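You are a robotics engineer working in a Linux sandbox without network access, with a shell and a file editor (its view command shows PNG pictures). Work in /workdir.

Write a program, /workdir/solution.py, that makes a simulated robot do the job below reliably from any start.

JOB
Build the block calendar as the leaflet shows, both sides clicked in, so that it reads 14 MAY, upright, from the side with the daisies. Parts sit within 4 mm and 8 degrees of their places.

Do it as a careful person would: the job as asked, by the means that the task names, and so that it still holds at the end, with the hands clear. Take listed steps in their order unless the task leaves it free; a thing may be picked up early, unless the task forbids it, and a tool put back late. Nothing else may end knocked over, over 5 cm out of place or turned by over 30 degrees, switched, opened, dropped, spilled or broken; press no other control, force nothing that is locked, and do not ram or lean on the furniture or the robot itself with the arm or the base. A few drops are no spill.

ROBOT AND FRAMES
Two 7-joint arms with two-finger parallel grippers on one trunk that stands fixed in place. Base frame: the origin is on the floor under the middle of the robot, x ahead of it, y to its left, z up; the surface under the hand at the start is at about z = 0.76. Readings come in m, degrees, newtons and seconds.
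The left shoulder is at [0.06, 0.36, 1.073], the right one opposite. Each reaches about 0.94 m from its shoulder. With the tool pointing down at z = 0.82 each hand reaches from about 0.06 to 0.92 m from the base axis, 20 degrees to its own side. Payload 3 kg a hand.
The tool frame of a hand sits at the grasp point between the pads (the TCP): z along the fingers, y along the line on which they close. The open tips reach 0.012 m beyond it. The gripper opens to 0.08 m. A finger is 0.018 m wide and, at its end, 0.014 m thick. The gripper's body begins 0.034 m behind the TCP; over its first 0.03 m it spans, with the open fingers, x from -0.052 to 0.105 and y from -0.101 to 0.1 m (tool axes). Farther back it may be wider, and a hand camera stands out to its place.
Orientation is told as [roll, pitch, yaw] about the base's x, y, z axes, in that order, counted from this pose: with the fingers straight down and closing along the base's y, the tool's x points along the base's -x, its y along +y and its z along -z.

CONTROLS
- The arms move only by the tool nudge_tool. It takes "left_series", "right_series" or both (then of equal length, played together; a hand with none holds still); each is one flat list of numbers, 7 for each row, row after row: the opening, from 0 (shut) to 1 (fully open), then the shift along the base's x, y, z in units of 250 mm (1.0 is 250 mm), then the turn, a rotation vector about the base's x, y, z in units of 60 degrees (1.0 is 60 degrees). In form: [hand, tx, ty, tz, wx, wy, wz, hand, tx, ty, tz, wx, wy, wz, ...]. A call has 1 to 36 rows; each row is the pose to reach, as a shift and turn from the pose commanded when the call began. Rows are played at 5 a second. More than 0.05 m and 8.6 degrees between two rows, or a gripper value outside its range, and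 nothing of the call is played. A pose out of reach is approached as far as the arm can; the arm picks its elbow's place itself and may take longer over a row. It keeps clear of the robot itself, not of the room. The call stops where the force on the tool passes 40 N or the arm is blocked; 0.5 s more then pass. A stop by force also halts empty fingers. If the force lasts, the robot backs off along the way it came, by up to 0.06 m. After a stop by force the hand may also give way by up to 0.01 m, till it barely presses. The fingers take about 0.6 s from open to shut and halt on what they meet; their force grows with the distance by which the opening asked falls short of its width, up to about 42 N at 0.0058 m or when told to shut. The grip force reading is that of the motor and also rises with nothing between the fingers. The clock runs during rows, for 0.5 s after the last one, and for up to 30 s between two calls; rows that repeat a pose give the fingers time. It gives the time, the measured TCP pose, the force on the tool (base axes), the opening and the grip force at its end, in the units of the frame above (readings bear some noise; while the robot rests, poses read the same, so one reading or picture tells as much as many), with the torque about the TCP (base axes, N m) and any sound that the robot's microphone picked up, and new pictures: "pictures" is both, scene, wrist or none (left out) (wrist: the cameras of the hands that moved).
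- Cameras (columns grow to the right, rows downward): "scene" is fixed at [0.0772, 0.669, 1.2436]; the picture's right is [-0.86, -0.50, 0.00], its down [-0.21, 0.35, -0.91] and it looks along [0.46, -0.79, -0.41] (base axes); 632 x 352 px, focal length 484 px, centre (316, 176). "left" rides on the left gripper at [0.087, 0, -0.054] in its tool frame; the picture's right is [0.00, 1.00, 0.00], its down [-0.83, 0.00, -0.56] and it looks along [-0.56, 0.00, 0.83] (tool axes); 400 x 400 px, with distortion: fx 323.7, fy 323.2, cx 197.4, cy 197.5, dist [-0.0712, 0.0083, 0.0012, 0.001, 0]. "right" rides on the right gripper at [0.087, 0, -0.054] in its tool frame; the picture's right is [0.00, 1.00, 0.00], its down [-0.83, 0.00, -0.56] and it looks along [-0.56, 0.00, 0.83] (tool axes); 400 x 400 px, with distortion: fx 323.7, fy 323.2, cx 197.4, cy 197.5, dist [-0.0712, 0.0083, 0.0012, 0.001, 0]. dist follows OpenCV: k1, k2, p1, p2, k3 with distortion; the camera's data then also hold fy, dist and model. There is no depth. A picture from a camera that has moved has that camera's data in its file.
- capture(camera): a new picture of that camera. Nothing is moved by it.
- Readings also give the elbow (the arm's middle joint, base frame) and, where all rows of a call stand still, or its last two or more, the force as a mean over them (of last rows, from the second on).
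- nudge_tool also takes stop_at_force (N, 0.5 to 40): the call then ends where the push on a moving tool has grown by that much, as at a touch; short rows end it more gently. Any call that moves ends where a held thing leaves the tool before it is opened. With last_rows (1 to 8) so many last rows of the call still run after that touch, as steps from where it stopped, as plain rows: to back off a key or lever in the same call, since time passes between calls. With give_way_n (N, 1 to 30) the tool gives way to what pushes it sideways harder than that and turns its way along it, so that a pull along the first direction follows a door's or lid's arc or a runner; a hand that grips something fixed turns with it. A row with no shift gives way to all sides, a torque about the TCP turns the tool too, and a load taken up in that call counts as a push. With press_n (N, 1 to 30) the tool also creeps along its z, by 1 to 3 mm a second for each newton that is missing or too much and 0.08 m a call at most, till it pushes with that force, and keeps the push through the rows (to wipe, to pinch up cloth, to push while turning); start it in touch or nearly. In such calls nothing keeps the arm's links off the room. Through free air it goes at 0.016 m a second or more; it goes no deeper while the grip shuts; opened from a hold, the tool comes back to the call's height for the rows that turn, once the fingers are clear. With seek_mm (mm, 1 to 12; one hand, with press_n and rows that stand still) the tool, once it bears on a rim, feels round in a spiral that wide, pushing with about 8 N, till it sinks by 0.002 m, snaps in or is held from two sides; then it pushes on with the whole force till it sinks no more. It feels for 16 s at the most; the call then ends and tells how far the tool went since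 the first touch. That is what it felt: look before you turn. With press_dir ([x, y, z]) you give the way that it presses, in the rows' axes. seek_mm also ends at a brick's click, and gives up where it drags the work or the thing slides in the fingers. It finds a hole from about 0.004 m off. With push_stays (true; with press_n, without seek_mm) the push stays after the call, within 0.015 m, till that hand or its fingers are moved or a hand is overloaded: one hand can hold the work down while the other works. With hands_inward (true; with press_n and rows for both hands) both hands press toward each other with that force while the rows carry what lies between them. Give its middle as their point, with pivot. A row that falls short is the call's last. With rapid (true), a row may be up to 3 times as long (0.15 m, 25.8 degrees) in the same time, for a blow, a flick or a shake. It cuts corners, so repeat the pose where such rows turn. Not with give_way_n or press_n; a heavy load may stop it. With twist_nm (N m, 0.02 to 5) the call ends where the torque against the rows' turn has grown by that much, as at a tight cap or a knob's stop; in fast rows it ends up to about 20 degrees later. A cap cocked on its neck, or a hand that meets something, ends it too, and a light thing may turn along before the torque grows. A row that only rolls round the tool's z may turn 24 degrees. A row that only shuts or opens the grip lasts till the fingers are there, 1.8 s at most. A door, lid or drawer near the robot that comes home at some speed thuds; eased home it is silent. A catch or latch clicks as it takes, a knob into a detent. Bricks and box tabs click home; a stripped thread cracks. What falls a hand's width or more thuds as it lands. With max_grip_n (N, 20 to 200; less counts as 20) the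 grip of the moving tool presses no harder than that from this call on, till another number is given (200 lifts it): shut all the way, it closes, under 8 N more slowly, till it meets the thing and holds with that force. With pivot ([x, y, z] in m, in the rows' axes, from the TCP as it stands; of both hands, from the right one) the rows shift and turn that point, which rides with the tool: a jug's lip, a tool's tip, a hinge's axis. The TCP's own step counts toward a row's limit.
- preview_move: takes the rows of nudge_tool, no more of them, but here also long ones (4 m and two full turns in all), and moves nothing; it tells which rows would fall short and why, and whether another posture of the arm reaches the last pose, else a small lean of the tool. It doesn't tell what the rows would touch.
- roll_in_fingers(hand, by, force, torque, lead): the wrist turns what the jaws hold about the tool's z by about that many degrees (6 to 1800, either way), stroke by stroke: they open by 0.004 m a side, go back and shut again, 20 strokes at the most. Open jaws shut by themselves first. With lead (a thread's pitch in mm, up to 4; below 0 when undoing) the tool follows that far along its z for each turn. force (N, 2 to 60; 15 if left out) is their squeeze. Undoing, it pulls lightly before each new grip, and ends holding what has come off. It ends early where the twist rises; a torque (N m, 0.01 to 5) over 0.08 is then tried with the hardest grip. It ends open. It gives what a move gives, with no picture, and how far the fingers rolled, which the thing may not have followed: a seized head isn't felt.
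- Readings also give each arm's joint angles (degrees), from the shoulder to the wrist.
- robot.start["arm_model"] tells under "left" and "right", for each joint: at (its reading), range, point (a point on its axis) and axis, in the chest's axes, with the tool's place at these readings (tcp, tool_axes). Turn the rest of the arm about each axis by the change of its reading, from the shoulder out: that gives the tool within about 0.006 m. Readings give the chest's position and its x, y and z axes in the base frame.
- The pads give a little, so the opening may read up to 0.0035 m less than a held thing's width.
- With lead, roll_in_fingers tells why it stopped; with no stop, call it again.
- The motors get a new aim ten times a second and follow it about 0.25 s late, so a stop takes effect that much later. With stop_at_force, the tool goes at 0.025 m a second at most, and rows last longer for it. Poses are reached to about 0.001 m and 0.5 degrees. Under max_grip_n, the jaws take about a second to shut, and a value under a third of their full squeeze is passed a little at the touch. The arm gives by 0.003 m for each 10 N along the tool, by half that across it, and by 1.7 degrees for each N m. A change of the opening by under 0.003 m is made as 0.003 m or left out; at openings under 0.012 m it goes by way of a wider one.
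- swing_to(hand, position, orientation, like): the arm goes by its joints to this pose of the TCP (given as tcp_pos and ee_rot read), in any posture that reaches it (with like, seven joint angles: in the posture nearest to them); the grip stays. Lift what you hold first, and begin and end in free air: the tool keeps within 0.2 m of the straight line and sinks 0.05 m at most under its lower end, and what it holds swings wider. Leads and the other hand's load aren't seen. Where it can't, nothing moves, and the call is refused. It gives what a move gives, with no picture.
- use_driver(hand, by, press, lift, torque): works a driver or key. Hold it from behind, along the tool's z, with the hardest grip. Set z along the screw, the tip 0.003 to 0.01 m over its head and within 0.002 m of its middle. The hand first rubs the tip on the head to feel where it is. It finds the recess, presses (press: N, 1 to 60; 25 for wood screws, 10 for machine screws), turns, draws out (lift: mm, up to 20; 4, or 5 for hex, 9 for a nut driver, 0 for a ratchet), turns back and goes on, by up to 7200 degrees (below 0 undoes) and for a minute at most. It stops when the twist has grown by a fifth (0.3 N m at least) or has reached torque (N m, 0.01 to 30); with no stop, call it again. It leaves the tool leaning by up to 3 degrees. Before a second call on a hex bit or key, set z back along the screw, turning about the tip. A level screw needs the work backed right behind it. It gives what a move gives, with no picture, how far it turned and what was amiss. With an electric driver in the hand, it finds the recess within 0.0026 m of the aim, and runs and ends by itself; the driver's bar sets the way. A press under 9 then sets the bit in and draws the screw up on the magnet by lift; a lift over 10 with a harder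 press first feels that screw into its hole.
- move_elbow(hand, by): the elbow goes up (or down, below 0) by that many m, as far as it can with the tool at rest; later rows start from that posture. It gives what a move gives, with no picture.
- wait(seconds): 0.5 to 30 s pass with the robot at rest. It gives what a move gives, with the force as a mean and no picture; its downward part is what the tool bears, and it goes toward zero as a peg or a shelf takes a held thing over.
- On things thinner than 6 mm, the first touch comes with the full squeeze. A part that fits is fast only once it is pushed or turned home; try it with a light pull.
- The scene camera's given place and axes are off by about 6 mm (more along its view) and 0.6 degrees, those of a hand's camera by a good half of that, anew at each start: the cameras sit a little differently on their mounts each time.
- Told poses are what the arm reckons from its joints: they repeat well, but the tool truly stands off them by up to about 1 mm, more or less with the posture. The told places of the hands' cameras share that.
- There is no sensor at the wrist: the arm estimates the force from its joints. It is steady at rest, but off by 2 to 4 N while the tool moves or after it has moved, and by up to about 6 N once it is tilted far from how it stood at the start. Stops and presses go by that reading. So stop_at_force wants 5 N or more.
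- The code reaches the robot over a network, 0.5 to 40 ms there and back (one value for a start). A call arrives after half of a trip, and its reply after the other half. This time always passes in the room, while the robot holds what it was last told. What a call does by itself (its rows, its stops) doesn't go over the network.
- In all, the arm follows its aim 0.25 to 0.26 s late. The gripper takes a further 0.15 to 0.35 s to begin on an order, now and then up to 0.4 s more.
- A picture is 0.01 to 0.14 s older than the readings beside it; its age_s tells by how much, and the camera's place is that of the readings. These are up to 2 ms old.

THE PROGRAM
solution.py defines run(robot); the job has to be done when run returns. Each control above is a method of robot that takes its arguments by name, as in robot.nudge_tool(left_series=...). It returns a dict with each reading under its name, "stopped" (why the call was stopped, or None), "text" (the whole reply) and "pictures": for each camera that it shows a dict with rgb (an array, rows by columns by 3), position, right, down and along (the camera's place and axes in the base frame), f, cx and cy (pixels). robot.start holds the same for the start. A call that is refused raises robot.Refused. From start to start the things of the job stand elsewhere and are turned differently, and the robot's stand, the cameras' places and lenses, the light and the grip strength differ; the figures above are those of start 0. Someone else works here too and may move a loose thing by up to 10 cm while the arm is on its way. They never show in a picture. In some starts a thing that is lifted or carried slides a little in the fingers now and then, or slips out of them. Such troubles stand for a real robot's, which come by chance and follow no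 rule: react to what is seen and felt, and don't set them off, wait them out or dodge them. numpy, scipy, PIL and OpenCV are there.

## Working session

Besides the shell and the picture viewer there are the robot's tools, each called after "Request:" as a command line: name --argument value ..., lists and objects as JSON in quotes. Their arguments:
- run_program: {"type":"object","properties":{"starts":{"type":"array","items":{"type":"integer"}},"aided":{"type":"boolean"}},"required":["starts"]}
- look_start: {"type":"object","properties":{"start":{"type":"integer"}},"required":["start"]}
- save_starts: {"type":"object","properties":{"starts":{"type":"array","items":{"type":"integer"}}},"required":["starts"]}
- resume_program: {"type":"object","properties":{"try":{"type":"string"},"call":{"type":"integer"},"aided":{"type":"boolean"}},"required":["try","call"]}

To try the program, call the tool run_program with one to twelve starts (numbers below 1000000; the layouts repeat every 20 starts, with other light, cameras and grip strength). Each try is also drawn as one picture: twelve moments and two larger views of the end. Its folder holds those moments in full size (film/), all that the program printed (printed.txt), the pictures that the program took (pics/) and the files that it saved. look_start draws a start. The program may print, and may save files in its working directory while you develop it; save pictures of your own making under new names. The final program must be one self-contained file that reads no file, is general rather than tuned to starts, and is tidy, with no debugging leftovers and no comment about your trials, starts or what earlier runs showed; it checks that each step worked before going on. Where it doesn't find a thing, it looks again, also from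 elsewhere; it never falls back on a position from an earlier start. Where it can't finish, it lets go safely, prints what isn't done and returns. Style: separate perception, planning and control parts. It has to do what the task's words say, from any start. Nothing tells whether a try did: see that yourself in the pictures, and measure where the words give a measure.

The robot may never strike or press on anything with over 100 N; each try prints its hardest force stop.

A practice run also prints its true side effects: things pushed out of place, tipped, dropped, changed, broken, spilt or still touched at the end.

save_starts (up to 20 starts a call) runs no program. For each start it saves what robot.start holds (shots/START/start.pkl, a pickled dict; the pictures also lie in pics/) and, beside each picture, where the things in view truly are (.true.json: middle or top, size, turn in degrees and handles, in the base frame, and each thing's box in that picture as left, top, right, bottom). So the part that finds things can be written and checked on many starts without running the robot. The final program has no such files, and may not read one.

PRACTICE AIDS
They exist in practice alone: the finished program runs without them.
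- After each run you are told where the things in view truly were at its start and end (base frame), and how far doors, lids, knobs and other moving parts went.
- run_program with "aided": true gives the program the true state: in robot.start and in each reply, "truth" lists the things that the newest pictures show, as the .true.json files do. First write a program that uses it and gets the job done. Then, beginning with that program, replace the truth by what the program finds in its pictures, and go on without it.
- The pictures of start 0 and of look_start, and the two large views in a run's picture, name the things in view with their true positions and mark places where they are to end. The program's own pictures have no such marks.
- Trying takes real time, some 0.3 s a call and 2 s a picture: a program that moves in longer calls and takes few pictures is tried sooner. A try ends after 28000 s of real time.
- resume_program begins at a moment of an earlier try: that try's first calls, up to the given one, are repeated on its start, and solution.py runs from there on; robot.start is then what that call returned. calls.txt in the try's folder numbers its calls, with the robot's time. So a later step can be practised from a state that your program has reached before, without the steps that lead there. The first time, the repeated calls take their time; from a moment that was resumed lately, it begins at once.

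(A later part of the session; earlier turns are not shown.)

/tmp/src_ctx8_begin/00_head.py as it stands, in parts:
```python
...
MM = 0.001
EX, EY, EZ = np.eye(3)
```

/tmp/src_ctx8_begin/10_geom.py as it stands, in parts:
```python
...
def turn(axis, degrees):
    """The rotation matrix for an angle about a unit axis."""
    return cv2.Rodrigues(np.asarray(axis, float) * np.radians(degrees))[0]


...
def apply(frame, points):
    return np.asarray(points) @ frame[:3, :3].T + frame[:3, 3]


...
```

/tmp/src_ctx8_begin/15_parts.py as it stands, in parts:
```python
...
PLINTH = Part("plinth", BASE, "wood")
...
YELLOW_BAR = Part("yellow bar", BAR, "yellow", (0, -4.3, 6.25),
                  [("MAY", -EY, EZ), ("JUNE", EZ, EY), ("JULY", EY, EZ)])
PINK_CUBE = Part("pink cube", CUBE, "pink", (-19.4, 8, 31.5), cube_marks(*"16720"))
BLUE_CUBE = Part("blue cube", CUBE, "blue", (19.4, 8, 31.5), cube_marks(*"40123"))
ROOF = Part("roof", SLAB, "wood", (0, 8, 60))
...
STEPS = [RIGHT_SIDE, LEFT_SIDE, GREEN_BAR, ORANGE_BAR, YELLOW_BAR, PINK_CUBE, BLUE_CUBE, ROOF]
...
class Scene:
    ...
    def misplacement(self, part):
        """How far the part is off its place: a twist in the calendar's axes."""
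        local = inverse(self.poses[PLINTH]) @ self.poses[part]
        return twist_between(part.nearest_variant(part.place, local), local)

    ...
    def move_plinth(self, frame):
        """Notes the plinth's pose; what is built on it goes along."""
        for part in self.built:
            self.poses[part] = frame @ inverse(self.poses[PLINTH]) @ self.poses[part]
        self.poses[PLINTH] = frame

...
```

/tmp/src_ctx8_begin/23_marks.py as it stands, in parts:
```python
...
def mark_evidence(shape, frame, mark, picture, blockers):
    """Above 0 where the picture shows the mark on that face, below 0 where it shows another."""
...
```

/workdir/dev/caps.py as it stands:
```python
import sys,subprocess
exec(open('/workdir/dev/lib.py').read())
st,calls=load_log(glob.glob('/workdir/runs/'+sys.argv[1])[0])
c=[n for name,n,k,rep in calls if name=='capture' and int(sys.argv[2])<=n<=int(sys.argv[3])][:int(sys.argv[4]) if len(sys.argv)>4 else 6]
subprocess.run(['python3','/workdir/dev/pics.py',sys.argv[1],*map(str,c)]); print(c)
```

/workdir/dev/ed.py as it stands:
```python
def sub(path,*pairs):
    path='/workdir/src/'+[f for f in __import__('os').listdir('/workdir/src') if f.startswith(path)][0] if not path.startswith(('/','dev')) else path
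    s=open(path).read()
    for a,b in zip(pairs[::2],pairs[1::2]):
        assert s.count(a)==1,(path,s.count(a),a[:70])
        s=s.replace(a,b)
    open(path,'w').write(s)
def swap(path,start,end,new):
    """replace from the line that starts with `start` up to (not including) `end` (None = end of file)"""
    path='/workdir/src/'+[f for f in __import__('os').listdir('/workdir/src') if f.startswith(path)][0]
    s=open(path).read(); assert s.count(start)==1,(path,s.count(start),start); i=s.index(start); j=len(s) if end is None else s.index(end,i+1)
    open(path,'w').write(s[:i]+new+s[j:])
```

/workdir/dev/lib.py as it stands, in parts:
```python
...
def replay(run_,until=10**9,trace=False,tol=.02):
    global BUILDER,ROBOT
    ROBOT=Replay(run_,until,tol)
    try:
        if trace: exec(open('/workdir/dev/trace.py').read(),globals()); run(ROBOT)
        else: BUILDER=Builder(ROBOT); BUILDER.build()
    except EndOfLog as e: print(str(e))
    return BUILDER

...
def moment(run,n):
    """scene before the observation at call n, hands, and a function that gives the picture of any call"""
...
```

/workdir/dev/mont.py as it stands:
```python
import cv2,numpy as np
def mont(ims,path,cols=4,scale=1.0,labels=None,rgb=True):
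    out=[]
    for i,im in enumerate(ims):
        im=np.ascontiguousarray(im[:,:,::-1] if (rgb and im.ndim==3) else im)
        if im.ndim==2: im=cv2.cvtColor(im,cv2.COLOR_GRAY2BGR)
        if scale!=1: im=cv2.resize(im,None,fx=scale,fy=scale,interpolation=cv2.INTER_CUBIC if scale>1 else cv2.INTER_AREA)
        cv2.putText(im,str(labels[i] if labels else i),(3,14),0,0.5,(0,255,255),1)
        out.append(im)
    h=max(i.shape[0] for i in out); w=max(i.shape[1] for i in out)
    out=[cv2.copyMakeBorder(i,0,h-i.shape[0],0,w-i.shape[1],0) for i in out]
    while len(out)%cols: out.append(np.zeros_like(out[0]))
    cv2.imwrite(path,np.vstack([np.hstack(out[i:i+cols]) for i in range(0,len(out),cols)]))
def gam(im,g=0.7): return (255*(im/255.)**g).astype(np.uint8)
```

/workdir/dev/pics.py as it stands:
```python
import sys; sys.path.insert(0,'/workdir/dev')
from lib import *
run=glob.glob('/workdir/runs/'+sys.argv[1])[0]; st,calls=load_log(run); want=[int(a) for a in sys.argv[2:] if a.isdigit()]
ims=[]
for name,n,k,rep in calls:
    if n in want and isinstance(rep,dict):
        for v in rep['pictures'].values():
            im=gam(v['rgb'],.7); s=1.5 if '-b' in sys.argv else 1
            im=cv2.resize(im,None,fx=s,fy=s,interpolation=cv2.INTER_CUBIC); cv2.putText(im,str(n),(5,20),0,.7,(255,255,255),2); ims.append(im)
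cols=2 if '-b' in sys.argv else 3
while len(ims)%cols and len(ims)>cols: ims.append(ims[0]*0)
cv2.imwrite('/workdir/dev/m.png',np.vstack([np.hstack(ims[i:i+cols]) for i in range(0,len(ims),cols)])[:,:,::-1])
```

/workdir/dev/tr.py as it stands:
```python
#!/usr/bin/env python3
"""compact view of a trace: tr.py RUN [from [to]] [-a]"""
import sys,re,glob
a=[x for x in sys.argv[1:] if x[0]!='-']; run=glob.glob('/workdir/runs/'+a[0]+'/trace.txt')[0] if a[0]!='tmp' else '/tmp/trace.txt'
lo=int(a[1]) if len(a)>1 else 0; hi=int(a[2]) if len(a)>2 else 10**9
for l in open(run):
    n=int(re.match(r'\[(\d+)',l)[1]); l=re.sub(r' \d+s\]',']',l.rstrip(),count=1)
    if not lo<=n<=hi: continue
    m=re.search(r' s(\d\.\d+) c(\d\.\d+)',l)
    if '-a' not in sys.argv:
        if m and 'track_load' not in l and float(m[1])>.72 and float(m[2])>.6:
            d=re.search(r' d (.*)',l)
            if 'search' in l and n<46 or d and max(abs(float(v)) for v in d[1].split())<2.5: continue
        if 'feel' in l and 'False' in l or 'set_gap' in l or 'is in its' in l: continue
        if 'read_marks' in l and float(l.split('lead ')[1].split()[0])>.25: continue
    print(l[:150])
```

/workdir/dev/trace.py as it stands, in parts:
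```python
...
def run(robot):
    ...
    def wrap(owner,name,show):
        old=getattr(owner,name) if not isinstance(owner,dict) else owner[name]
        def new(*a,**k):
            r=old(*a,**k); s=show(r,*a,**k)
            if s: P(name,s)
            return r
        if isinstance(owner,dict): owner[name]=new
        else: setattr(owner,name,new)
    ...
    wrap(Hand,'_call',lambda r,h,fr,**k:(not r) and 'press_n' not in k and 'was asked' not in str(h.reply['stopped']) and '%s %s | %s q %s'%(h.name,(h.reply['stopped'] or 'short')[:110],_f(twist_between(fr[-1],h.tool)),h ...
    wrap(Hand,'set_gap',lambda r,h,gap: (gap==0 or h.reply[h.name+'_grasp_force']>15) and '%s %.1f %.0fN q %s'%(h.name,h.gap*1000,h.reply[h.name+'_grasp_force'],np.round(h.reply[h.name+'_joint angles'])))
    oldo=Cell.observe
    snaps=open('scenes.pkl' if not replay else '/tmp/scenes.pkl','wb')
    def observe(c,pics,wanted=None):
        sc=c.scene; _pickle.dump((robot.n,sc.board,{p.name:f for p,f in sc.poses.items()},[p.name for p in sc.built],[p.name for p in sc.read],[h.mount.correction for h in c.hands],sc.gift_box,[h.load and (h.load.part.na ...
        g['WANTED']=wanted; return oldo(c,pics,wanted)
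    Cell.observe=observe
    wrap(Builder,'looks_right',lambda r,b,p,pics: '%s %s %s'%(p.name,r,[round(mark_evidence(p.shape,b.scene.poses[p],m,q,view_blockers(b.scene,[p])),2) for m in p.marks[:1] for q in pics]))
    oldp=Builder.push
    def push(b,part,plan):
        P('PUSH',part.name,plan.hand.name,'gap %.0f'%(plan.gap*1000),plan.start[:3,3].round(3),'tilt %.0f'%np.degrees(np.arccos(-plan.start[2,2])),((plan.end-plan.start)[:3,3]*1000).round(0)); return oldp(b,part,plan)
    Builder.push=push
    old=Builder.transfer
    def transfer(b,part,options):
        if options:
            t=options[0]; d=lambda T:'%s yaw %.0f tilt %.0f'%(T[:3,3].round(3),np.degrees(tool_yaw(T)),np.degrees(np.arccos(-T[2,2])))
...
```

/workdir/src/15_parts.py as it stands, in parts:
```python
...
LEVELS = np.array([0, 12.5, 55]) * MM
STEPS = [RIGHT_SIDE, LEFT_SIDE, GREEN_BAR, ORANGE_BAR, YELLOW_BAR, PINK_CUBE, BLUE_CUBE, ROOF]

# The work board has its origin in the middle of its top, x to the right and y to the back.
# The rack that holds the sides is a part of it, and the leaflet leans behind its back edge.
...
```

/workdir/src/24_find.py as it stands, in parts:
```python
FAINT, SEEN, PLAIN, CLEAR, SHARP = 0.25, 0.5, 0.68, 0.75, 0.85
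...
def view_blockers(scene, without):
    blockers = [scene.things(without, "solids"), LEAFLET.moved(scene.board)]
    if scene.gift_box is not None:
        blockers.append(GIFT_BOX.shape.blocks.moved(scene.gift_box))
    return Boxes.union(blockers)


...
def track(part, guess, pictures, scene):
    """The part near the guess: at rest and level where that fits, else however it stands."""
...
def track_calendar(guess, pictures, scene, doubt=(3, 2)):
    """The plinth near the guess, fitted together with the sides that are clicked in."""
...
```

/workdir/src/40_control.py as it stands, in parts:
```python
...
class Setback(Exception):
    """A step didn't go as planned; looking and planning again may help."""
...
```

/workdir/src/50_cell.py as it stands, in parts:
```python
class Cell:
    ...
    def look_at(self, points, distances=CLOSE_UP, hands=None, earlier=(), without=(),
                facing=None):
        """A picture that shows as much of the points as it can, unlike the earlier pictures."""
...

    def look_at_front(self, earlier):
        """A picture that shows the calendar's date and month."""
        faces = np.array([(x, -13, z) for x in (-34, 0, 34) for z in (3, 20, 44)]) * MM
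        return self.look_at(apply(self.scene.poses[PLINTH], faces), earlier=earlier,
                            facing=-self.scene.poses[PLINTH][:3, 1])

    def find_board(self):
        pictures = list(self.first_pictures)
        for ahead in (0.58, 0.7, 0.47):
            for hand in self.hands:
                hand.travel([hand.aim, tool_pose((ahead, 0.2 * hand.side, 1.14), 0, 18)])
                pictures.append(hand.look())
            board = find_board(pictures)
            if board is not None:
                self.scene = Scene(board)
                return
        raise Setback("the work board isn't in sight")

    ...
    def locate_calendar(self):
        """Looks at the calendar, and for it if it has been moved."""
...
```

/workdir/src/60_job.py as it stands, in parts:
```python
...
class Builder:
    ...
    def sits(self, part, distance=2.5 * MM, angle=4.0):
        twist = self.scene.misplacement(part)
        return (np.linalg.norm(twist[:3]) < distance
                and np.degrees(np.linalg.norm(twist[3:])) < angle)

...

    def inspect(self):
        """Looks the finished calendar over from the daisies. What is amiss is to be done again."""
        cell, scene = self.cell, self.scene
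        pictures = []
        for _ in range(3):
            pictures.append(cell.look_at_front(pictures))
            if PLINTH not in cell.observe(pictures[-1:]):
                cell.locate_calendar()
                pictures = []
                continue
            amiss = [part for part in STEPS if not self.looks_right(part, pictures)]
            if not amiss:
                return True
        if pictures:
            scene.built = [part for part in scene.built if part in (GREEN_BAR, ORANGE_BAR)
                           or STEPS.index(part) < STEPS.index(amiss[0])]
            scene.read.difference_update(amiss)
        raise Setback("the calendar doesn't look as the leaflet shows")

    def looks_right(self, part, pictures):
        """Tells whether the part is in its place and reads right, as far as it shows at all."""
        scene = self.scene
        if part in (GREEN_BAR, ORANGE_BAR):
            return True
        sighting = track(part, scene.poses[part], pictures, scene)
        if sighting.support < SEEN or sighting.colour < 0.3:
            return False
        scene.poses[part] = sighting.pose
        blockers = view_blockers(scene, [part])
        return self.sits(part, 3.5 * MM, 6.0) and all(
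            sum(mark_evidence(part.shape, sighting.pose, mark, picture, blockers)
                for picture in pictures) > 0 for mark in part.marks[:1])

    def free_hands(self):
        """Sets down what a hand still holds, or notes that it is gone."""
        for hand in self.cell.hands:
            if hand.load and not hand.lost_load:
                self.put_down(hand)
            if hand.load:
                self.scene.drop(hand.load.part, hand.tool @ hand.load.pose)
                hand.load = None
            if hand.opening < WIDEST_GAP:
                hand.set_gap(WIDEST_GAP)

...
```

```bash
cd /workdir; python3 dev/tr.py 040_start45 236 300 -a | cut -c1-170 | head -64; python3 dev/caps.py 040_start45 268 282 6
```

```text
[239] track_calendar s0.89 c0.35 v0.95 n57 d -0.1 0.4 -0.5 -0.0 -0.1 -0.0
[239] track blue cube s0.93 c0.93 v1.00 n24 d -1.7 2.7 -0.2 -0.0 -0.0 0.1
[239] read_marks blue cube lead 0.40 turned 0
[239] sits blue cube True off -0.7 -1.6 0.3 -0.0 0.0 -0.0
[239] >> The blue cube is in its place.
[241] track roof s0.96 c0.92 v1.00 n62 d 0.6 2.4 -0.2 0.0 0.0 0.0
[241] sits roof False off 39.6 -147.6 -70.6 -0.0 0.0 2.1
[241] TRANSFER roof left w50 [ 0.  0. 10.] [0.589 0.076 0.779] yaw -88 tilt 0 -> [0.737 0.116 0.85 ] yaw -90 tilt 0 True
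[243] track roof s1.00 c0.78 v1.00 n78 d 0.3 -0.1 0.4 0.1 0.1 -0.0
[246] feel left False z 0.7797 err 0.4 0.3 -0.0 0.0 -0.2 0.1 F [-3.0, 0.2, 0.7]
[248] set_gap left 49.0 28N q [ -9.  45.  37. 112. -43.  38. -32.]
[249] _call left stopped in row 8 (left hand): the held thing left the tool; the commanded pose is now the measured one | -0.6 0.4 -0.0 0.0 -0.1 0.1 q
[249] >> Trying again: the roof slipped out of the fingers.
[252] track roof s0.95 c0.75 v1.00 n87 d 0.5 -0.1 0.4 -0.0 0.1 -0.0
[252] sits roof False off 39.2 -147.3 -70.2 -0.2 0.0 2.2
[252] TRANSFER roof right w50 [-10.   0.  11.] [0.59  0.066 0.781] yaw 92 tilt 15 -> [0.737 0.105 0.851] yaw 90 tilt 15 True
[255] track roof s0.93 c0.81 v1.00 n74 d -0.2 0.1 -0.2 0.3 -0.1 -0.1
[258] feel right False z 0.7811 err -0.3 -0.2 0.4 0.1 0.3 -0.1 F [-0.3, 1.9, 1.2]
[260] set_gap right 49.0 29N q [  9.  50.  29. 101. -18.  27. -48.]
[263] track_load roof s0.97 c0.65 v0.96 n87 d(tool) 0.6 1.6 0.1 0.0 0.2 0.1
[263] track_calendar s0.87 c0.62 v1.13 n68 d 0.2 -0.5 0.3 -0.1 0.1 -0.2
[264] feel right True z 0.8626 err -0.8 -0.0 11.3 -0.1 -0.2 0.1 F [-0.8, 1.0, 0.5]
[265] seek () {} z 0.8515 F [-0.6, 0.0, 1.1]  stopped in row 3 (right hand): it sank and bears again, or is held from two sides; the com
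[271] track_calendar s0.84 c0.70 v0.60 n36 d 1.6 -0.5 -0.2 0.2 -0.1 0.2
[271] track roof s0.93 c0.65 v0.85 n56 d 1.6 0.6 -0.5 0.0 0.1 0.2
[271] sits roof True off -0.4 0.6 -0.3 -0.2 -0.0 0.1
[271] >> The roof is in its place.
[273] track_calendar s0.91 c0.54 v1.29 n77 d -0.3 0.0 -0.1 -0.1 -0.0 0.0
[273] sits right side True off 0.0 0.8 -0.1 -0.1 -0.0 0.8
[273] looks_right right side True []
[273] sits left side True off 0.0 0.7 -0.1 -0.1 -0.1 -0.9
[273] looks_right left side True []
[273] looks_right green bar True []
[273] looks_right orange bar True []
[273] sits yellow bar True off -0.5 0.8 0.0 -0.1 -0.0 0.0
[273] looks_right yellow bar False [0.0]
[273] sits pink cube True off 0.1 -1.8 0.1 -0.1 -0.0 0.3
[273] looks_right pink cube True [np.float32(0.46)]
[273] sits blue cube True off -0.0 -1.0 0.0 -0.1 0.1 0.2
[273] looks_right blue cube True [np.float32(0.47)]
[273] sits roof True off -0.1 1.4 -0.4 -0.7 -0.0 0.1
[273] looks_right roof True []
[274] track_calendar s0.93 c0.53 v1.29 n77 d 0.0 0.0 -0.0 -0.0 0.0 -0.0
[274] sits right side True off 0.1 1.2 -0.2 -0.0 -0.0 1.0
[274] looks_right right side True []
[274] sits left side True off -0.1 1.0 -0.3 -0.0 -0.1 -0.9
[274] looks_right left side True []
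[274] looks_right green bar True []
[274] looks_right orange bar True []
[274] looks_right yellow bar False [np.float32(0.35), np.float32(0.35)]
[274] sits pink cube True off 0.2 -1.8 0.2 0.0 -0.0 -0.1
[274] looks_right pink cube True [np.float32(0.46), np.float32(0.46)]
[274] sits blue cube True off -0.2 -1.1 0.1 -0.2 0.2 0.9
[274] looks_right blue cube True [np.float32(0.47), np.float32(0.47)]
[274] sits roof True off -0.1 1.4 -0.4 -0.7 0.0 0.1
[274] looks_right roof True []
[275] track_calendar s0.91 c0.56 v1.29 n77 d 0.0 -0.0 -0.0 0.0 0.0 0.0
[275] sits right side True off 0.2 1.4 -0.3 -0.0 -0.1 1.0
[275] looks_right right side True []
[275] sits left side True off -0.2 1.2 -0.4 0.0 -0.1 -1.0
[275] looks_right left side True []
[275] looks_right green bar True []
[275] looks_right orange bar True []
[275] looks_right yellow bar False [0.0, 0.0, 0.0]
[271, 273, 274, 275, 277, 279]
```

View /workdir/dev/m.png

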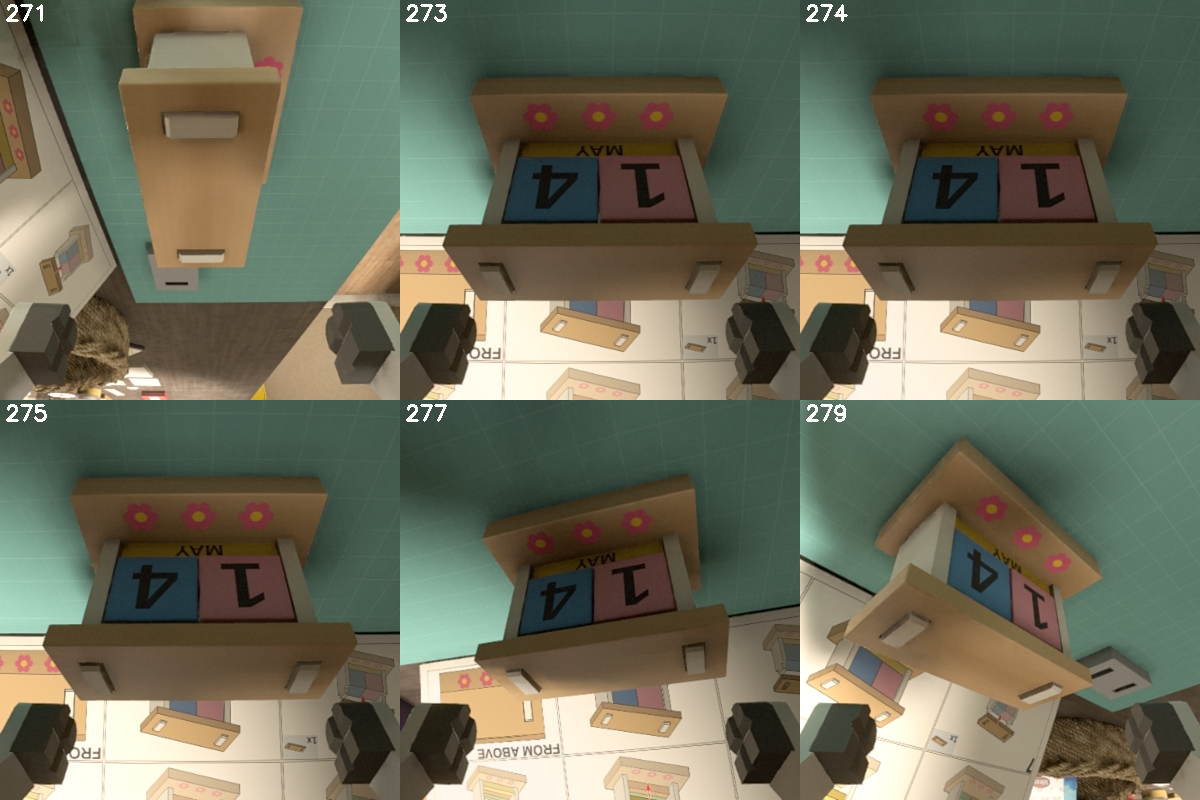

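```bash
cd /workdir; cat src/23_marks.py; grep -h "looks_right \(yellow\|pink\|blue\)" runs/03[89]_*/trace.txt runs/040_*/trace.txt | sed -E 's/np.float32//g; s/^\[[^]]*\] looks_right //' | awk '{print $1,$3,$4,$5,$6}' | sort | uniq -c | awk '{printf "%s; ", $0} END {print ""}' | tr -s ' ' | cut -c1-2500
```

```text
DIGITS = """
....+++.... .....++.... ....+++.... ....+++.... ......+++.. ....+++.... .+++++++++.
..+#####... ...+###.... ..+#####+.. ..######+.. .....####.. ...#####+.. .#########.
..###+###.. ..#####.... .+##+++##+. .+##++###.. ....+####.. ..##+.+##.. .++++++###.
.+##...##.. .+#++##.... .+##...##+. .##+...##+. ....#####.. .+##...+... .......##..
.##+...##+. ....+##.... .......##+. .......##+. ...+#++##.. .##+....... ......+#+..
.##+...##+. ....+##.... ......+##+. ......###.. ...#+.+##.. .##++##+... ......##...
.##+...###. ....+##.... .....+###.. ....####... ..##..+##.. .########.. .....##+...
.##+...###. ....+##.... ....+###... ....####+.. .+#+..+##.. .###...##+. ....+##....
.##+...##+. ....+##.... ...+##+.... .......##+. .##...###.. .##+...###. ....##+....
.##+...##+. ....+##.... ..+##+..... .......###. +#########+ .##+...+##. ....##.....
.+##...##.. ....+##.... .+##+...... .##+...###. +#########+ .+##...##+. ...+##.....
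..##++###.. ..+.+##+... .####+++++. .####+###+. ......+##.. ..###+###.. ...###.....
..+#####... .#########. .#########. ..######+.. ......+##.. ...#####+.. ...###.....
....+++.... .+++++++++. .++++++++.. ....+++.... .......++.. ........... ...++......
"""
MONTHS = """
.....................+.......... ...+++..++...++.++...+..++++++.. .....++........+.......+....+...
....+##...##+...##+..##..+#+.... ...+##+.#+...##.##+..#+.##++++.. .....###.##...+#.##....##..+#+..
....+##+..##+..+###..+#+.##..... ....+#+.#+...##.###..#+.#+...... .....+##.##...##.##....+#++##...
....+###.+##+..+#+#+..####+..... .....#+.#+...##.###+.#+.##...... ......##.##...##.##.....####....
....+###+###+..##+##...###...... .....#+.#+...##.#++#+#+.#####+.. ......##.##...##.##......##+....
....+#+###+#+.+##+##...##+...... .....#+.#+...#+.#+.###+.##...... ......##.##...##.##......##.....
....+#+###+##.###+##+..##....... .+#++#+.##..+#+.#+..##+.##...... ...+++##.##+.+##.##+.....##.....
....+#++##+##+##...##..##+...... .+####..+####+..#+..+#+.######.. ...####+.+#####+.####++..##.....
.....+..+..+++++...++..++....... ................................ ....+++....+++....+++++...+.....
"""


def glyphs(names, cell, drawing):
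    """The drawn glyphs by name, each as its pixel's size and its picture, two pixels a cell."""
    columns = zip(*(line.split() for line in drawing.strip().splitlines()))
    inks = [np.float32([[".+#".index(sign) for sign in row] for row in rows]) for rows in columns]
    return {name: (cell / 2, cv2.resize(-ink, None, fx=2, fy=2)) for name, ink in zip(names, inks)}


GLYPHS = {**glyphs("0123467", 2 * MM, DIGITS), **glyphs(["MAY", "JUNE", "JULY"], 1 * MM, MONTHS)}


def mark_evidence(shape, frame, mark, picture, blockers):
    """Above 0 where the picture shows the mark on that face, below 0 where it shows another."""
    name, normal, up = mark
    pitch, glyph = GLYPHS[name]
    middle = normal * abs(shape.half @ normal)
    to_eye = apply(inverse(frame), picture.camera[:3, 3]) - middle
    sharpness = pitch * picture.lens[0, 0] * (to_eye @ normal) / (to_eye @ to_eye)
    if sharpness < 0.15:
        return 0.0
    sizes = np.add(glyph.shape, (4, round(4 * MM / pitch)))
    down, across = (np.arange(size) - (size - 1) / 2 for size in sizes)
    points = apply(frame, middle + pitch * (across[:, None] * np.cross(up, normal)
                                            - down[:, None, None] * up))
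    rows, columns = (np.round(np.linspace(3, size - 4, 6)).astype(int) for size in sizes)
    if picture.shows(points[np.ix_(rows, columns)].reshape(-1, 3), blockers).mean() < 0.85:
        return 0.0
    patch = sample(picture.rgb, picture.project(points)).sum(2)
    match = cv2.matchTemplate(patch, glyph, cv2.TM_CCOEFF_NORMED).max()
    return min(sharpness / 0.6, 1.0) * (max(match, 0.0) ** 2 - 0.4)


def read_marks(part, frame, pictures, blockers):
    """Turns a fitted pose so that the part's marks are where the pictures show them.

    Returns that pose and its lead over the next best way to turn it.
    """
    options = [frame @ same for same in part.shape.symmetries]
    scores = np.array([sum(mark_evidence(part.shape, option, mark, picture, blockers)
                           for mark in part.marks for picture in pictures) for option in options])
    second, best = np.argsort(scores)[-2:]
    return options[best], scores[best] - max(scores[second], 0.0)
 1 blue False [(0.46)] ; 1 blue True [(0.37), (0.35)] ; 1 blue True [(0.37)] ; 3 blue True [(0.39)] ; 1 blue True [(0.4)] ; 1 blue True [(0.42), (0.41), (0.4)]; 1 blue True [(0.42), (0.41)] ; 1 blue True [(0.42)] ; 5 blue True [(0.43)] ; 1 blue True [(0.44)] ; 2 blue True [(0.45)] ; 4 blue True [(0.46)] ; 1 blue True [(0.47), (0.47), (0.47)]; 1 blue True [(0.47), (0.47)] ; 1 blue True [(0.47), (0.48)] ; 3 blue True [(0.47)] ; 3 blue True [(0.48)] ; 3 blue True [(0.49)] ; 1 blue True [(0.5)] ; 1 pink False [(0.42), (0.42)] ; 1 pink False [(0.45)] ; 1 pink True [(0.44), (0.45), (0.45)]; 1 pink True [(0.45), (0.45)] ; 1 pink True [(0.45)] ; 1 pink True [(0.46), (0.46), (0.46)]; 1 pink True [(0.46), (0.46)] ; 7 pink True [(0.46)] ; 7 pink True [(0.47)] ; 5 pink True [(0.48)] ; 4 pink True [(0.49)] ; 3 pink True [(0.5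)] ; 1 pink True [(0.52), (0.52)] ; 1 pink True [(0.52)] ; 1 yellow False [(0.35), (0.35)] ; 1 yellow False [0.0, 0.0, 0.0]; 2 yellow False [0.0] ; 2 yellow True [(0.27)] ; 2 yellow True [(0.33)] ; 1 yellow True [(0.34)] ; 1 yellow True [(0.35), (0.33), (0.35)]; 1 yellow True [(0.35), (0.35)] ; 2 yellow True [(0.35)] ; 2 yellow True [(0.36)] ; 3 yellow True [(0.37)] ; 2 yellow True [(0.38)] ; 1 yellow True [(0.39)] ; 1 yellow True [(0.4), (0.4)] ; 6 yellow True [(0.4)] ; 2 yellow True [(0.41)] ; 1 yellow True [(0.42), (0.41)] ; 3 yellow True [(0.42)] ; 1 yellow True [(0.43)] ; 
```

```bash
cd /workdir; cat > /tmp/t.py <<'EOF'
exec(open('/workdir/dev/lib.py').read())
import re
for r in sorted(glob.glob('runs/03[89]_*')+glob.glob('runs/040_*')):
    ns=sorted({int(re.match(r'\[(\d+)',l)[1]) for l in open(r+'/trace.txt') if 'looks_right' in l})
    if not ns: continue
    sc,H,pic=moment(os.path.basename(r),ns[0]); p=pic(ns[0]); out=''
    cal=track_calendar(sc.poses[PLINTH],[p],sc); sc.move_plinth(cal.pose)
    for part in (YELLOW_BAR,PINK_CUBE,BLUE_CUBE,ROOF):
        b=view_blockers(sc,[part]); s=track(part,sc.poses[part],[p],sc)
        e=[mark_evidence(part.shape,sc.poses[part],m,p,b) for m in part.marks[:1]]
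        o=np.linalg.norm(sc.misplacement(part)[:3])*1000; keep=sc.poses[part]; sc.poses[part]=s.pose; o2=np.linalg.norm(sc.misplacement(part)[:3])*1000; sc.poses[part]=keep
        out+=' | s%.2f c%.2f v%.2f %s%.1f>%.1f'%(s.support,s.colour,s.in_view,'e%.2f '%e[0] if e else '',o,o2)
    print(r[5:8]+r[-2:],len(ns),out)
EOF
python3 /tmp/t.py
```

```text
03840 1  | s1.00 c0.97 v0.35 e0.30 0.7>1.0 | s0.96 c0.94 v0.63 e0.49 1.0>0.6 | s0.89 c0.87 v0.53 e0.40 1.5>1.9 | s0.98 c0.78 v0.76 0.5>1.4
03841 1  | s1.00 c0.97 v0.42 e0.37 0.7>0.6 | s0.77 c0.93 v0.58 e0.48 1.0>1.3 | s1.00 c0.88 v0.58 e0.39 0.7>1.1 | s0.88 c0.81 v0.79 0.7>1.3
03842 1  | s0.91 c0.95 v0.36 e0.40 0.7>0.6 | s1.00 c0.93 v0.63 e0.47 1.5>0.6 | s1.00 c0.84 v0.63 e0.45 1.3>0.3 | s0.99 c0.78 v0.83 0.5>1.0
03843 1  | s0.93 c0.93 v0.33 e0.40 0.8>0.9 | s1.00 c0.92 v0.53 e0.48 0.9>0.3 | s1.00 c0.88 v0.53 e0.45 0.5>0.4 | s0.96 c0.68 v0.78 0.8>0.5
03844 1  | s1.00 c0.71 v0.47 e0.40 0.7>0.3 | s0.91 c0.88 v0.62 e0.48 1.8>1.5 | s0.90 c0.82 v0.58 e0.49 0.5>0.2 | s0.89 c0.69 v0.82 0.3>0.8
03848 3  | s0.94 c0.96 v0.46 e0.33 0.8>0.9 | s1.00 c0.91 v0.53 e0.47 0.7>1.2 | s1.00 c0.86 v0.53 e0.44 1.9>2.5 | s0.95 c0.67 v0.82 0.6>1.2
03850 2  | s0.94 c0.92 v0.32 e0.41 1.4>0.2 | s0.83 c0.94 v0.63 e0.51 1.8>1.4 | s1.00 c0.77 v0.61 e0.46 2.3>4.2 | s0.90 c0.76 v0.82 0.5>1.0
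03853 1  | s1.00 c0.94 v0.38 e0.41 0.8>1.0 | s0.84 c0.93 v0.63 e0.47 0.9>1.5 | s1.00 c0.90 v0.53 e0.46 0.8>1.1 | s0.95 c0.74 v0.73 0.3>0.7
03858 1  | s1.00 c0.98 v0.32 e0.39 0.8>1.1 | s1.00 c0.93 v0.63 e0.49 0.2>0.7 | s0.92 c0.92 v0.63 e0.44 1.9>1.0 | s0.83 c0.79 v0.76 0.8>1.4
03945 2  | s1.00 c0.81 v0.23 e0.38 0.7>1.0 | s1.00 c0.87 v0.63 e0.44 2.2>1.4 | s0.78 c0.78 v0.61 e0.40 2.2>0.8 | s0.93 c0.74 v0.79 0.5>1.0
03946 1  | s0.99 c0.89 v0.31 e0.41 0.8>0.1 | s1.00 c0.92 v0.63 e0.47 1.8>1.3 | s1.00 c0.85 v0.63 e0.49 2.3>1.1 | s0.96 c0.68 v0.82 0.6>0.9
03947 1  | s1.00 c0.78 v0.51 e0.44 0.5>0.8 | s0.92 c0.91 v0.57 e0.52 0.6>0.2 | s1.00 c0.91 v0.53 e0.49 1.0>1.2 | s0.94 c0.68 v0.78 0.6>0.9
03949 1  | s1.00 c0.98 v0.34 e0.38 0.3>0.8 | s0.93 c0.92 v0.53 e0.49 1.4>1.1 | s1.00 c0.80 v0.59 e0.44 1.4>0.6 | s0.93 c0.70 v0.76 0.6>0.8
03951 1  | s1.00 c0.92 v0.36 e0.42 0.8>1.1 | s0.85 c0.94 v0.63 e0.47 2.0>1.6 | s0.69 c0.83 v0.59 e0.45 1.5>0.9 | s0.97 c0.75 v0.77 1.3>1.7
03954 1  | s1.00 c0.93 v0.36 e0.36 0.7>0.9 | s1.00 c0.86 v0.62 e0.48 1.3>0.3 | s1.00 c0.85 v0.53 e0.41 1.2>1.4 | s0.94 c0.79 v0.83 0.5>0.9
03956 1  | s0.71 c0.94 v0.44 e0.36 0.8>1.0 | s1.00 c0.90 v0.58 e0.46 1.9>1.8 | s0.93 c0.83 v0.63 e0.40 1.0>1.0 | s0.92 c0.60 v0.72 0.6>1.5
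03957 1  | s0.90 c0.88 v0.31 e0.39 0.7>0.8 | s0.86 c0.92 v0.53 e0.47 0.4>0.1 | s1.00 c0.88 v0.53 e0.48 1.2>1.0 | s0.90 c0.64 v0.76 1.0>0.5
03959 1  | s1.00 c0.92 v0.37 e0.35 0.2>0.8 | s1.00 c0.91 v0.50 e0.49 1.3>0.7 | s1.00 c0.87 v0.53 e0.42 1.5>1.0 | s0.93 c0.77 v0.74 0.5>0.7
03972 1  | s1.00 c0.98 v0.42 e0.34 0.8>0.8 | s1.00 c0.83 v0.63 e0.50 0.4>0.9 | s1.00 c0.74 v0.63 e0.44 1.1>1.0 | s0.87 c0.84 v0.79 0.8>1.3
04045 3  | s0.75 c0.74 v0.24 e0.35 0.5>0.9 | s1.00 c0.90 v0.65 e0.49 2.3>1.8 | s1.00 c0.85 v0.63 e0.46 1.8>1.0 | s0.97 c0.68 v0.76 0.8>1.5
04052 1  | s0.94 c0.95 v0.41 e0.26 0.6>1.1 | s1.00 c0.92 v0.54 e0.49 0.5>1.1 | s0.90 c0.89 v0.53 e0.37 1.5>2.2 | s0.88 c0.69 v0.79 0.3>1.2
04055 1  | s1.00 c0.96 v0.34 e0.38 0.6>0.8 | s1.00 c0.92 v0.53 e0.48 1.1>0.9 | s1.00 c0.84 v0.61 e0.46 1.8>0.5 | s0.94 c0.73 v0.82 0.2>0.8
04063 1  | s1.00 c0.97 v0.42 e0.28 0.8>1.0 | s1.00 c0.91 v0.55 e0.52 0.6>0.9 | s1.00 c0.94 v0.53 e0.40 1.3>1.7 | s0.79 c0.73 v0.84 1.2>1.8
04064 1  | s0.99 c0.94 v0.33 e0.39 0.6>0.8 | s0.95 c0.94 v0.63 e0.47 1.6>1.1 | s1.00 c0.85 v0.53 e0.49 0.2>1.0 | s0.96 c0.74 v0.76 0.8>0.7
04066 1  | s1.00 c0.91 v0.37 e0.42 0.2>0.7 | s0.89 c0.90 v0.58 e0.48 0.4>0.6 | s1.00 c0.85 v0.53 e0.49 1.6>0.4 | s0.95 c0.77 v0.83 0.2>0.8
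04070 1  | s1.00 c0.81 v0.33 e0.36 0.5>0.8 | s1.00 c0.92 v0.58 e0.45 1.0>0.4 | s1.00 c0.82 v0.58 e0.45 1.1>0.6 | s0.99 c0.76 v0.82 0.7>0.7
04072 1  | s1.00 c0.95 v0.39 e0.37 0.8>0.9 | s1.00 c0.87 v0.61 e0.48 0.7>0.1 | s1.00 c0.85 v0.53 e0.43 1.0>1.9 | s0.90 c0.82 v0.82 0.4>0.9
04077 1  | s1.00 c0.92 v0.38 e0.38 0.7>0.4 | s0.91 c0.93 v0.63 e0.45 1.3>1.1 | s1.00 c0.90 v0.53 e0.41 1.1>0.2 | s0.87 c0.77 v0.79 0.9>0.8
04079 1  | s1.00 c0.85 v0.50 e0.35 0.5>0.7 | s1.00 c0.91 v0.53 e0.46 1.7>2.0 | s0.94 c0.90 v0.53 e0.38 1.2>1.3 | s0.95 c0.72 v0.79 0.6>1.3
```

```bash
cd /workdir; cat > /tmp/e.py <<'EOF'
exec(open('/workdir/dev/ed.py').read())
swap('60_', '    def inspect(', '    def free_hands(', '''    def inspect(self):
        """Looks the finished calendar over from the daisies. What is amiss is to be done again."""
        cell, scene = self.cell, self.scene
        pictures, amiss = [], []
        for angle in (0, 35, -35):
            pictures.append(cell.look_at_front(angle))
            if PLINTH not in cell.observe(pictures[-1:]):
                cell.locate_calendar()
                pictures = []
                continue
            amiss = [part for part in ON_SHOW if self.looks_wrong(part, pictures)]
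            if not amiss:
                return True
        if amiss:
            scene.built = STEPS[:STEPS.index(amiss[0])]
            scene.read.difference_update(amiss)
        raise Setback("the calendar doesn't look as the leaflet shows")

    def looks_wrong(self, part, pictures):
        """Tells whether the pictures show that the part is gone, is off its place or misreads."""
        scene = self.scene
        sighting = track(part, scene.poses[part], pictures, scene)
        if sighting.in_view > 0.2 and sighting.colour < 0.3:
            return True
        if sighting.merit > SEEN:
            scene.poses[part] = sighting.pose
        blockers = view_blockers(scene, [part])
        evidence = sum(mark_evidence(part.shape, scene.poses[part], mark, picture, blockers)
                       for mark in part.marks[:1] for picture in pictures)
        return evidence < 0 or not self.sits(part, 3.5 * MM, 6.0)

''')
swap('50_', '    def look_at_front(', '    def find_board(', '''    def look_at_front(self, angle):
        """A picture that shows the calendar's date and month, from that far round to a side."""
        plinth = self.scene.poses[PLINTH]
        faces = np.array([(x, -13, z) for x in (-34, 0, 34) for z in (3, 20, 44)]) * MM
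        return self.look_at(apply(plinth, faces), facing=turn(EZ, angle) @ -plinth[:3, 1])

''')
sub('15_', '''PINK_CUBE, BLUE_CUBE, ROOF]
''', '''PINK_CUBE, BLUE_CUBE, ROOF]
ON_SHOW = STEPS[4:]
''')
sub('dev/trace.py', "wrap(Builder,'looks_right'", "wrap(Builder,'looks_wrong'")
EOF
python3 /tmp/e.py; python3 dev/tr.py 040_start72 88 122 -a | cut -c1-170 | grep -v track_cal; python3 dev/tr.py 040_start52 88 112 -a | cut -c1-170 | grep -v track_cal | head -20; python3 dev/caps.py 040_start72 98 118 6
```

```text
[88] track left side s0.91 c0.90 v1.00 n18 d -0.7 0.2 -0.3 -0.0 -0.1 0.2
[88] sits left side True off -0.1 0.0 -0.0 0.1 -0.1 -0.2
[88] >> The left side is in its place.
[91] track green bar s0.85 c0.80 v1.00 n28 d 1.3 -4.6 0.0 0.0 0.0 -1.0
[91] search green bar s0.97 c0.99 v1.00 n28 dbt0.20 at [ 0.795 -0.182  0.766]
[91] sits green bar False off 300.0 94.9 -22.0 0.0 -0.0 1.2
[94] search_gift_box s0.51 c0.72 v1.00 n141 at (array([ 0.8699, -0.2597,  0.8562]), np.float64(-0.3473703985438429))
[96] track green bar s0.87 c0.87 v1.00 n28 d 0.2 -1.4 0.1 0.0 -0.0 0.1
[96] sits green bar False off 301.3 95.1 -21.9 0.0 -0.0 1.3
[96] TRANSFER green bar right w76 [ 0.  8. 10.] [ 0.787 -0.191  0.776] yaw -179 tilt 37 -> [ 0.56  -0.04   0.786] yaw 180 tilt 17 False
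[99] track green bar s0.95 c0.83 v0.58 n16 d -0.6 0.7 0.1 0.0 0.1 -0.5
[102] feel right True z 0.7859 err 0.6 0.6 10.2 0.2 -0.1 0.3 F [1.0, 0.6, 0.4]
[103] >> Trying again: the hand touched something above the green bar.
[105] track green bar s0.86 c0.73 v1.00 n25 d 0.8 -0.3 0.0 -0.0 -0.0 0.0
[105] sits green bar False off 301.0 95.3 -21.8 -0.0 -0.0 0.8
[105] TRANSFER green bar right w76 [ 0.  8. 10.] [ 0.787 -0.19   0.776] yaw -179 tilt 37 -> [ 0.56  -0.04   0.786] yaw 180 tilt 17 False
[107] track green bar s0.93 c0.74 v0.58 n16 d -0.0 -0.1 -0.0 0.0 -0.1 0.3
[110] feel right True z 0.7859 err 0.7 0.9 10.3 0.1 -0.0 0.0 F [0.1, -0.7, -1.6]
[111] >> Trying again: the hand touched something above the green bar.
[113] track green bar s0.84 c0.73 v1.00 n25 d 0.5 0.2 -0.0 -0.0 0.1 -0.7
[113] search green bar s1.00 c0.99 v1.00 n26 dbt0.20 at [ 0.796 -0.181  0.766]
[113] track green bar s1.00 c0.99 v1.00 n26 d 0.0 0.0 -0.4 -0.0 -0.0 0.0
[113] sits green bar False off 292.0 95.7 -21.7 -0.0 -0.0 0.5
[113] TRANSFER green bar right w76 [ 0.  9. 13.] [ 0.787 -0.181  0.779] yaw -179 tilt 37 -> [ 0.56  -0.04   0.789] yaw 180 tilt 17 False
[115] track green bar s0.92 c0.91 v0.62 n22 d -0.3 0.3 -0.1 -0.0 -0.0 0.3
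[118] feel right False z 0.7781 err -0.1 -0.2 -0.5 -0.2 0.3 -0.2 F [-0.9, 0.2, -1.8]
[120] set_gap right 74.7 30N q [-14.  59.  29.  88. -98.  21. -96.]
[89] track left side s0.86 c0.93 v1.00 n18 d -1.1 0.6 -0.3 0.0 -0.1 -0.4
[89] sits left side True off 0.4 -0.2 -0.0 0.1 -0.0 -0.5
[89] >> The left side is in its place.
[92] track green bar s0.98 c1.00 v1.00 n27 d 2.3 0.9 -0.0 -0.0 -0.0 0.3
[92] sits green bar False off 291.2 99.6 -21.8 0.0 -0.0 1.8
[98] search_gift_box s0.64 c0.75 v1.00 n128 at (array([ 0.8703, -0.2612,  0.8584]), np.float64(0.07611962650737229))
[100] track green bar s0.76 c1.00 v1.00 n28 d -1.5 -0.9 0.1 0.0 0.1 -0.3
[100] search green bar s0.82 c1.00 v1.00 n28 dbt0.20 at [ 0.795 -0.183  0.767]
[100] sits green bar False off 292.1 98.1 -21.7 -0.0 -0.0 1.6
[100] TRANSFER green bar right w76 [ 0.  9. 13.] [ 0.786 -0.183  0.779] yaw -179 tilt 37 -> [ 0.561 -0.039  0.789] yaw 180 tilt 17 False
[103] track green bar s0.77 c0.98 v0.58 n19 d -1.1 0.5 -0.1 0.0 0.0 0.3
[103] search green bar s0.82 c0.87 v0.74 n22 dbt0.13 at [ 0.794 -0.177  0.766]
[106] feel right False z 0.7788 err 0.1 -0.0 -0.1 -0.1 0.1 0.2 F [0.4, -2.4, 0.3]
[108] set_gap right 74.7 34N q [ -18.   61.   35.   89. -102.   24.  -96.]
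[111] track_load green bar s0.98 c0.99 v1.00 n44 d(tool) 0.9 -0.3 1.6 -0.1 0.1 0.1
[112] feel right False z 0.7896 err 0.1 -0.0 -0.2 -0.1 -0.0 -0.2 F [1.8, -3.2, 0.3]
[99, 105, 107, 113, 115]
```

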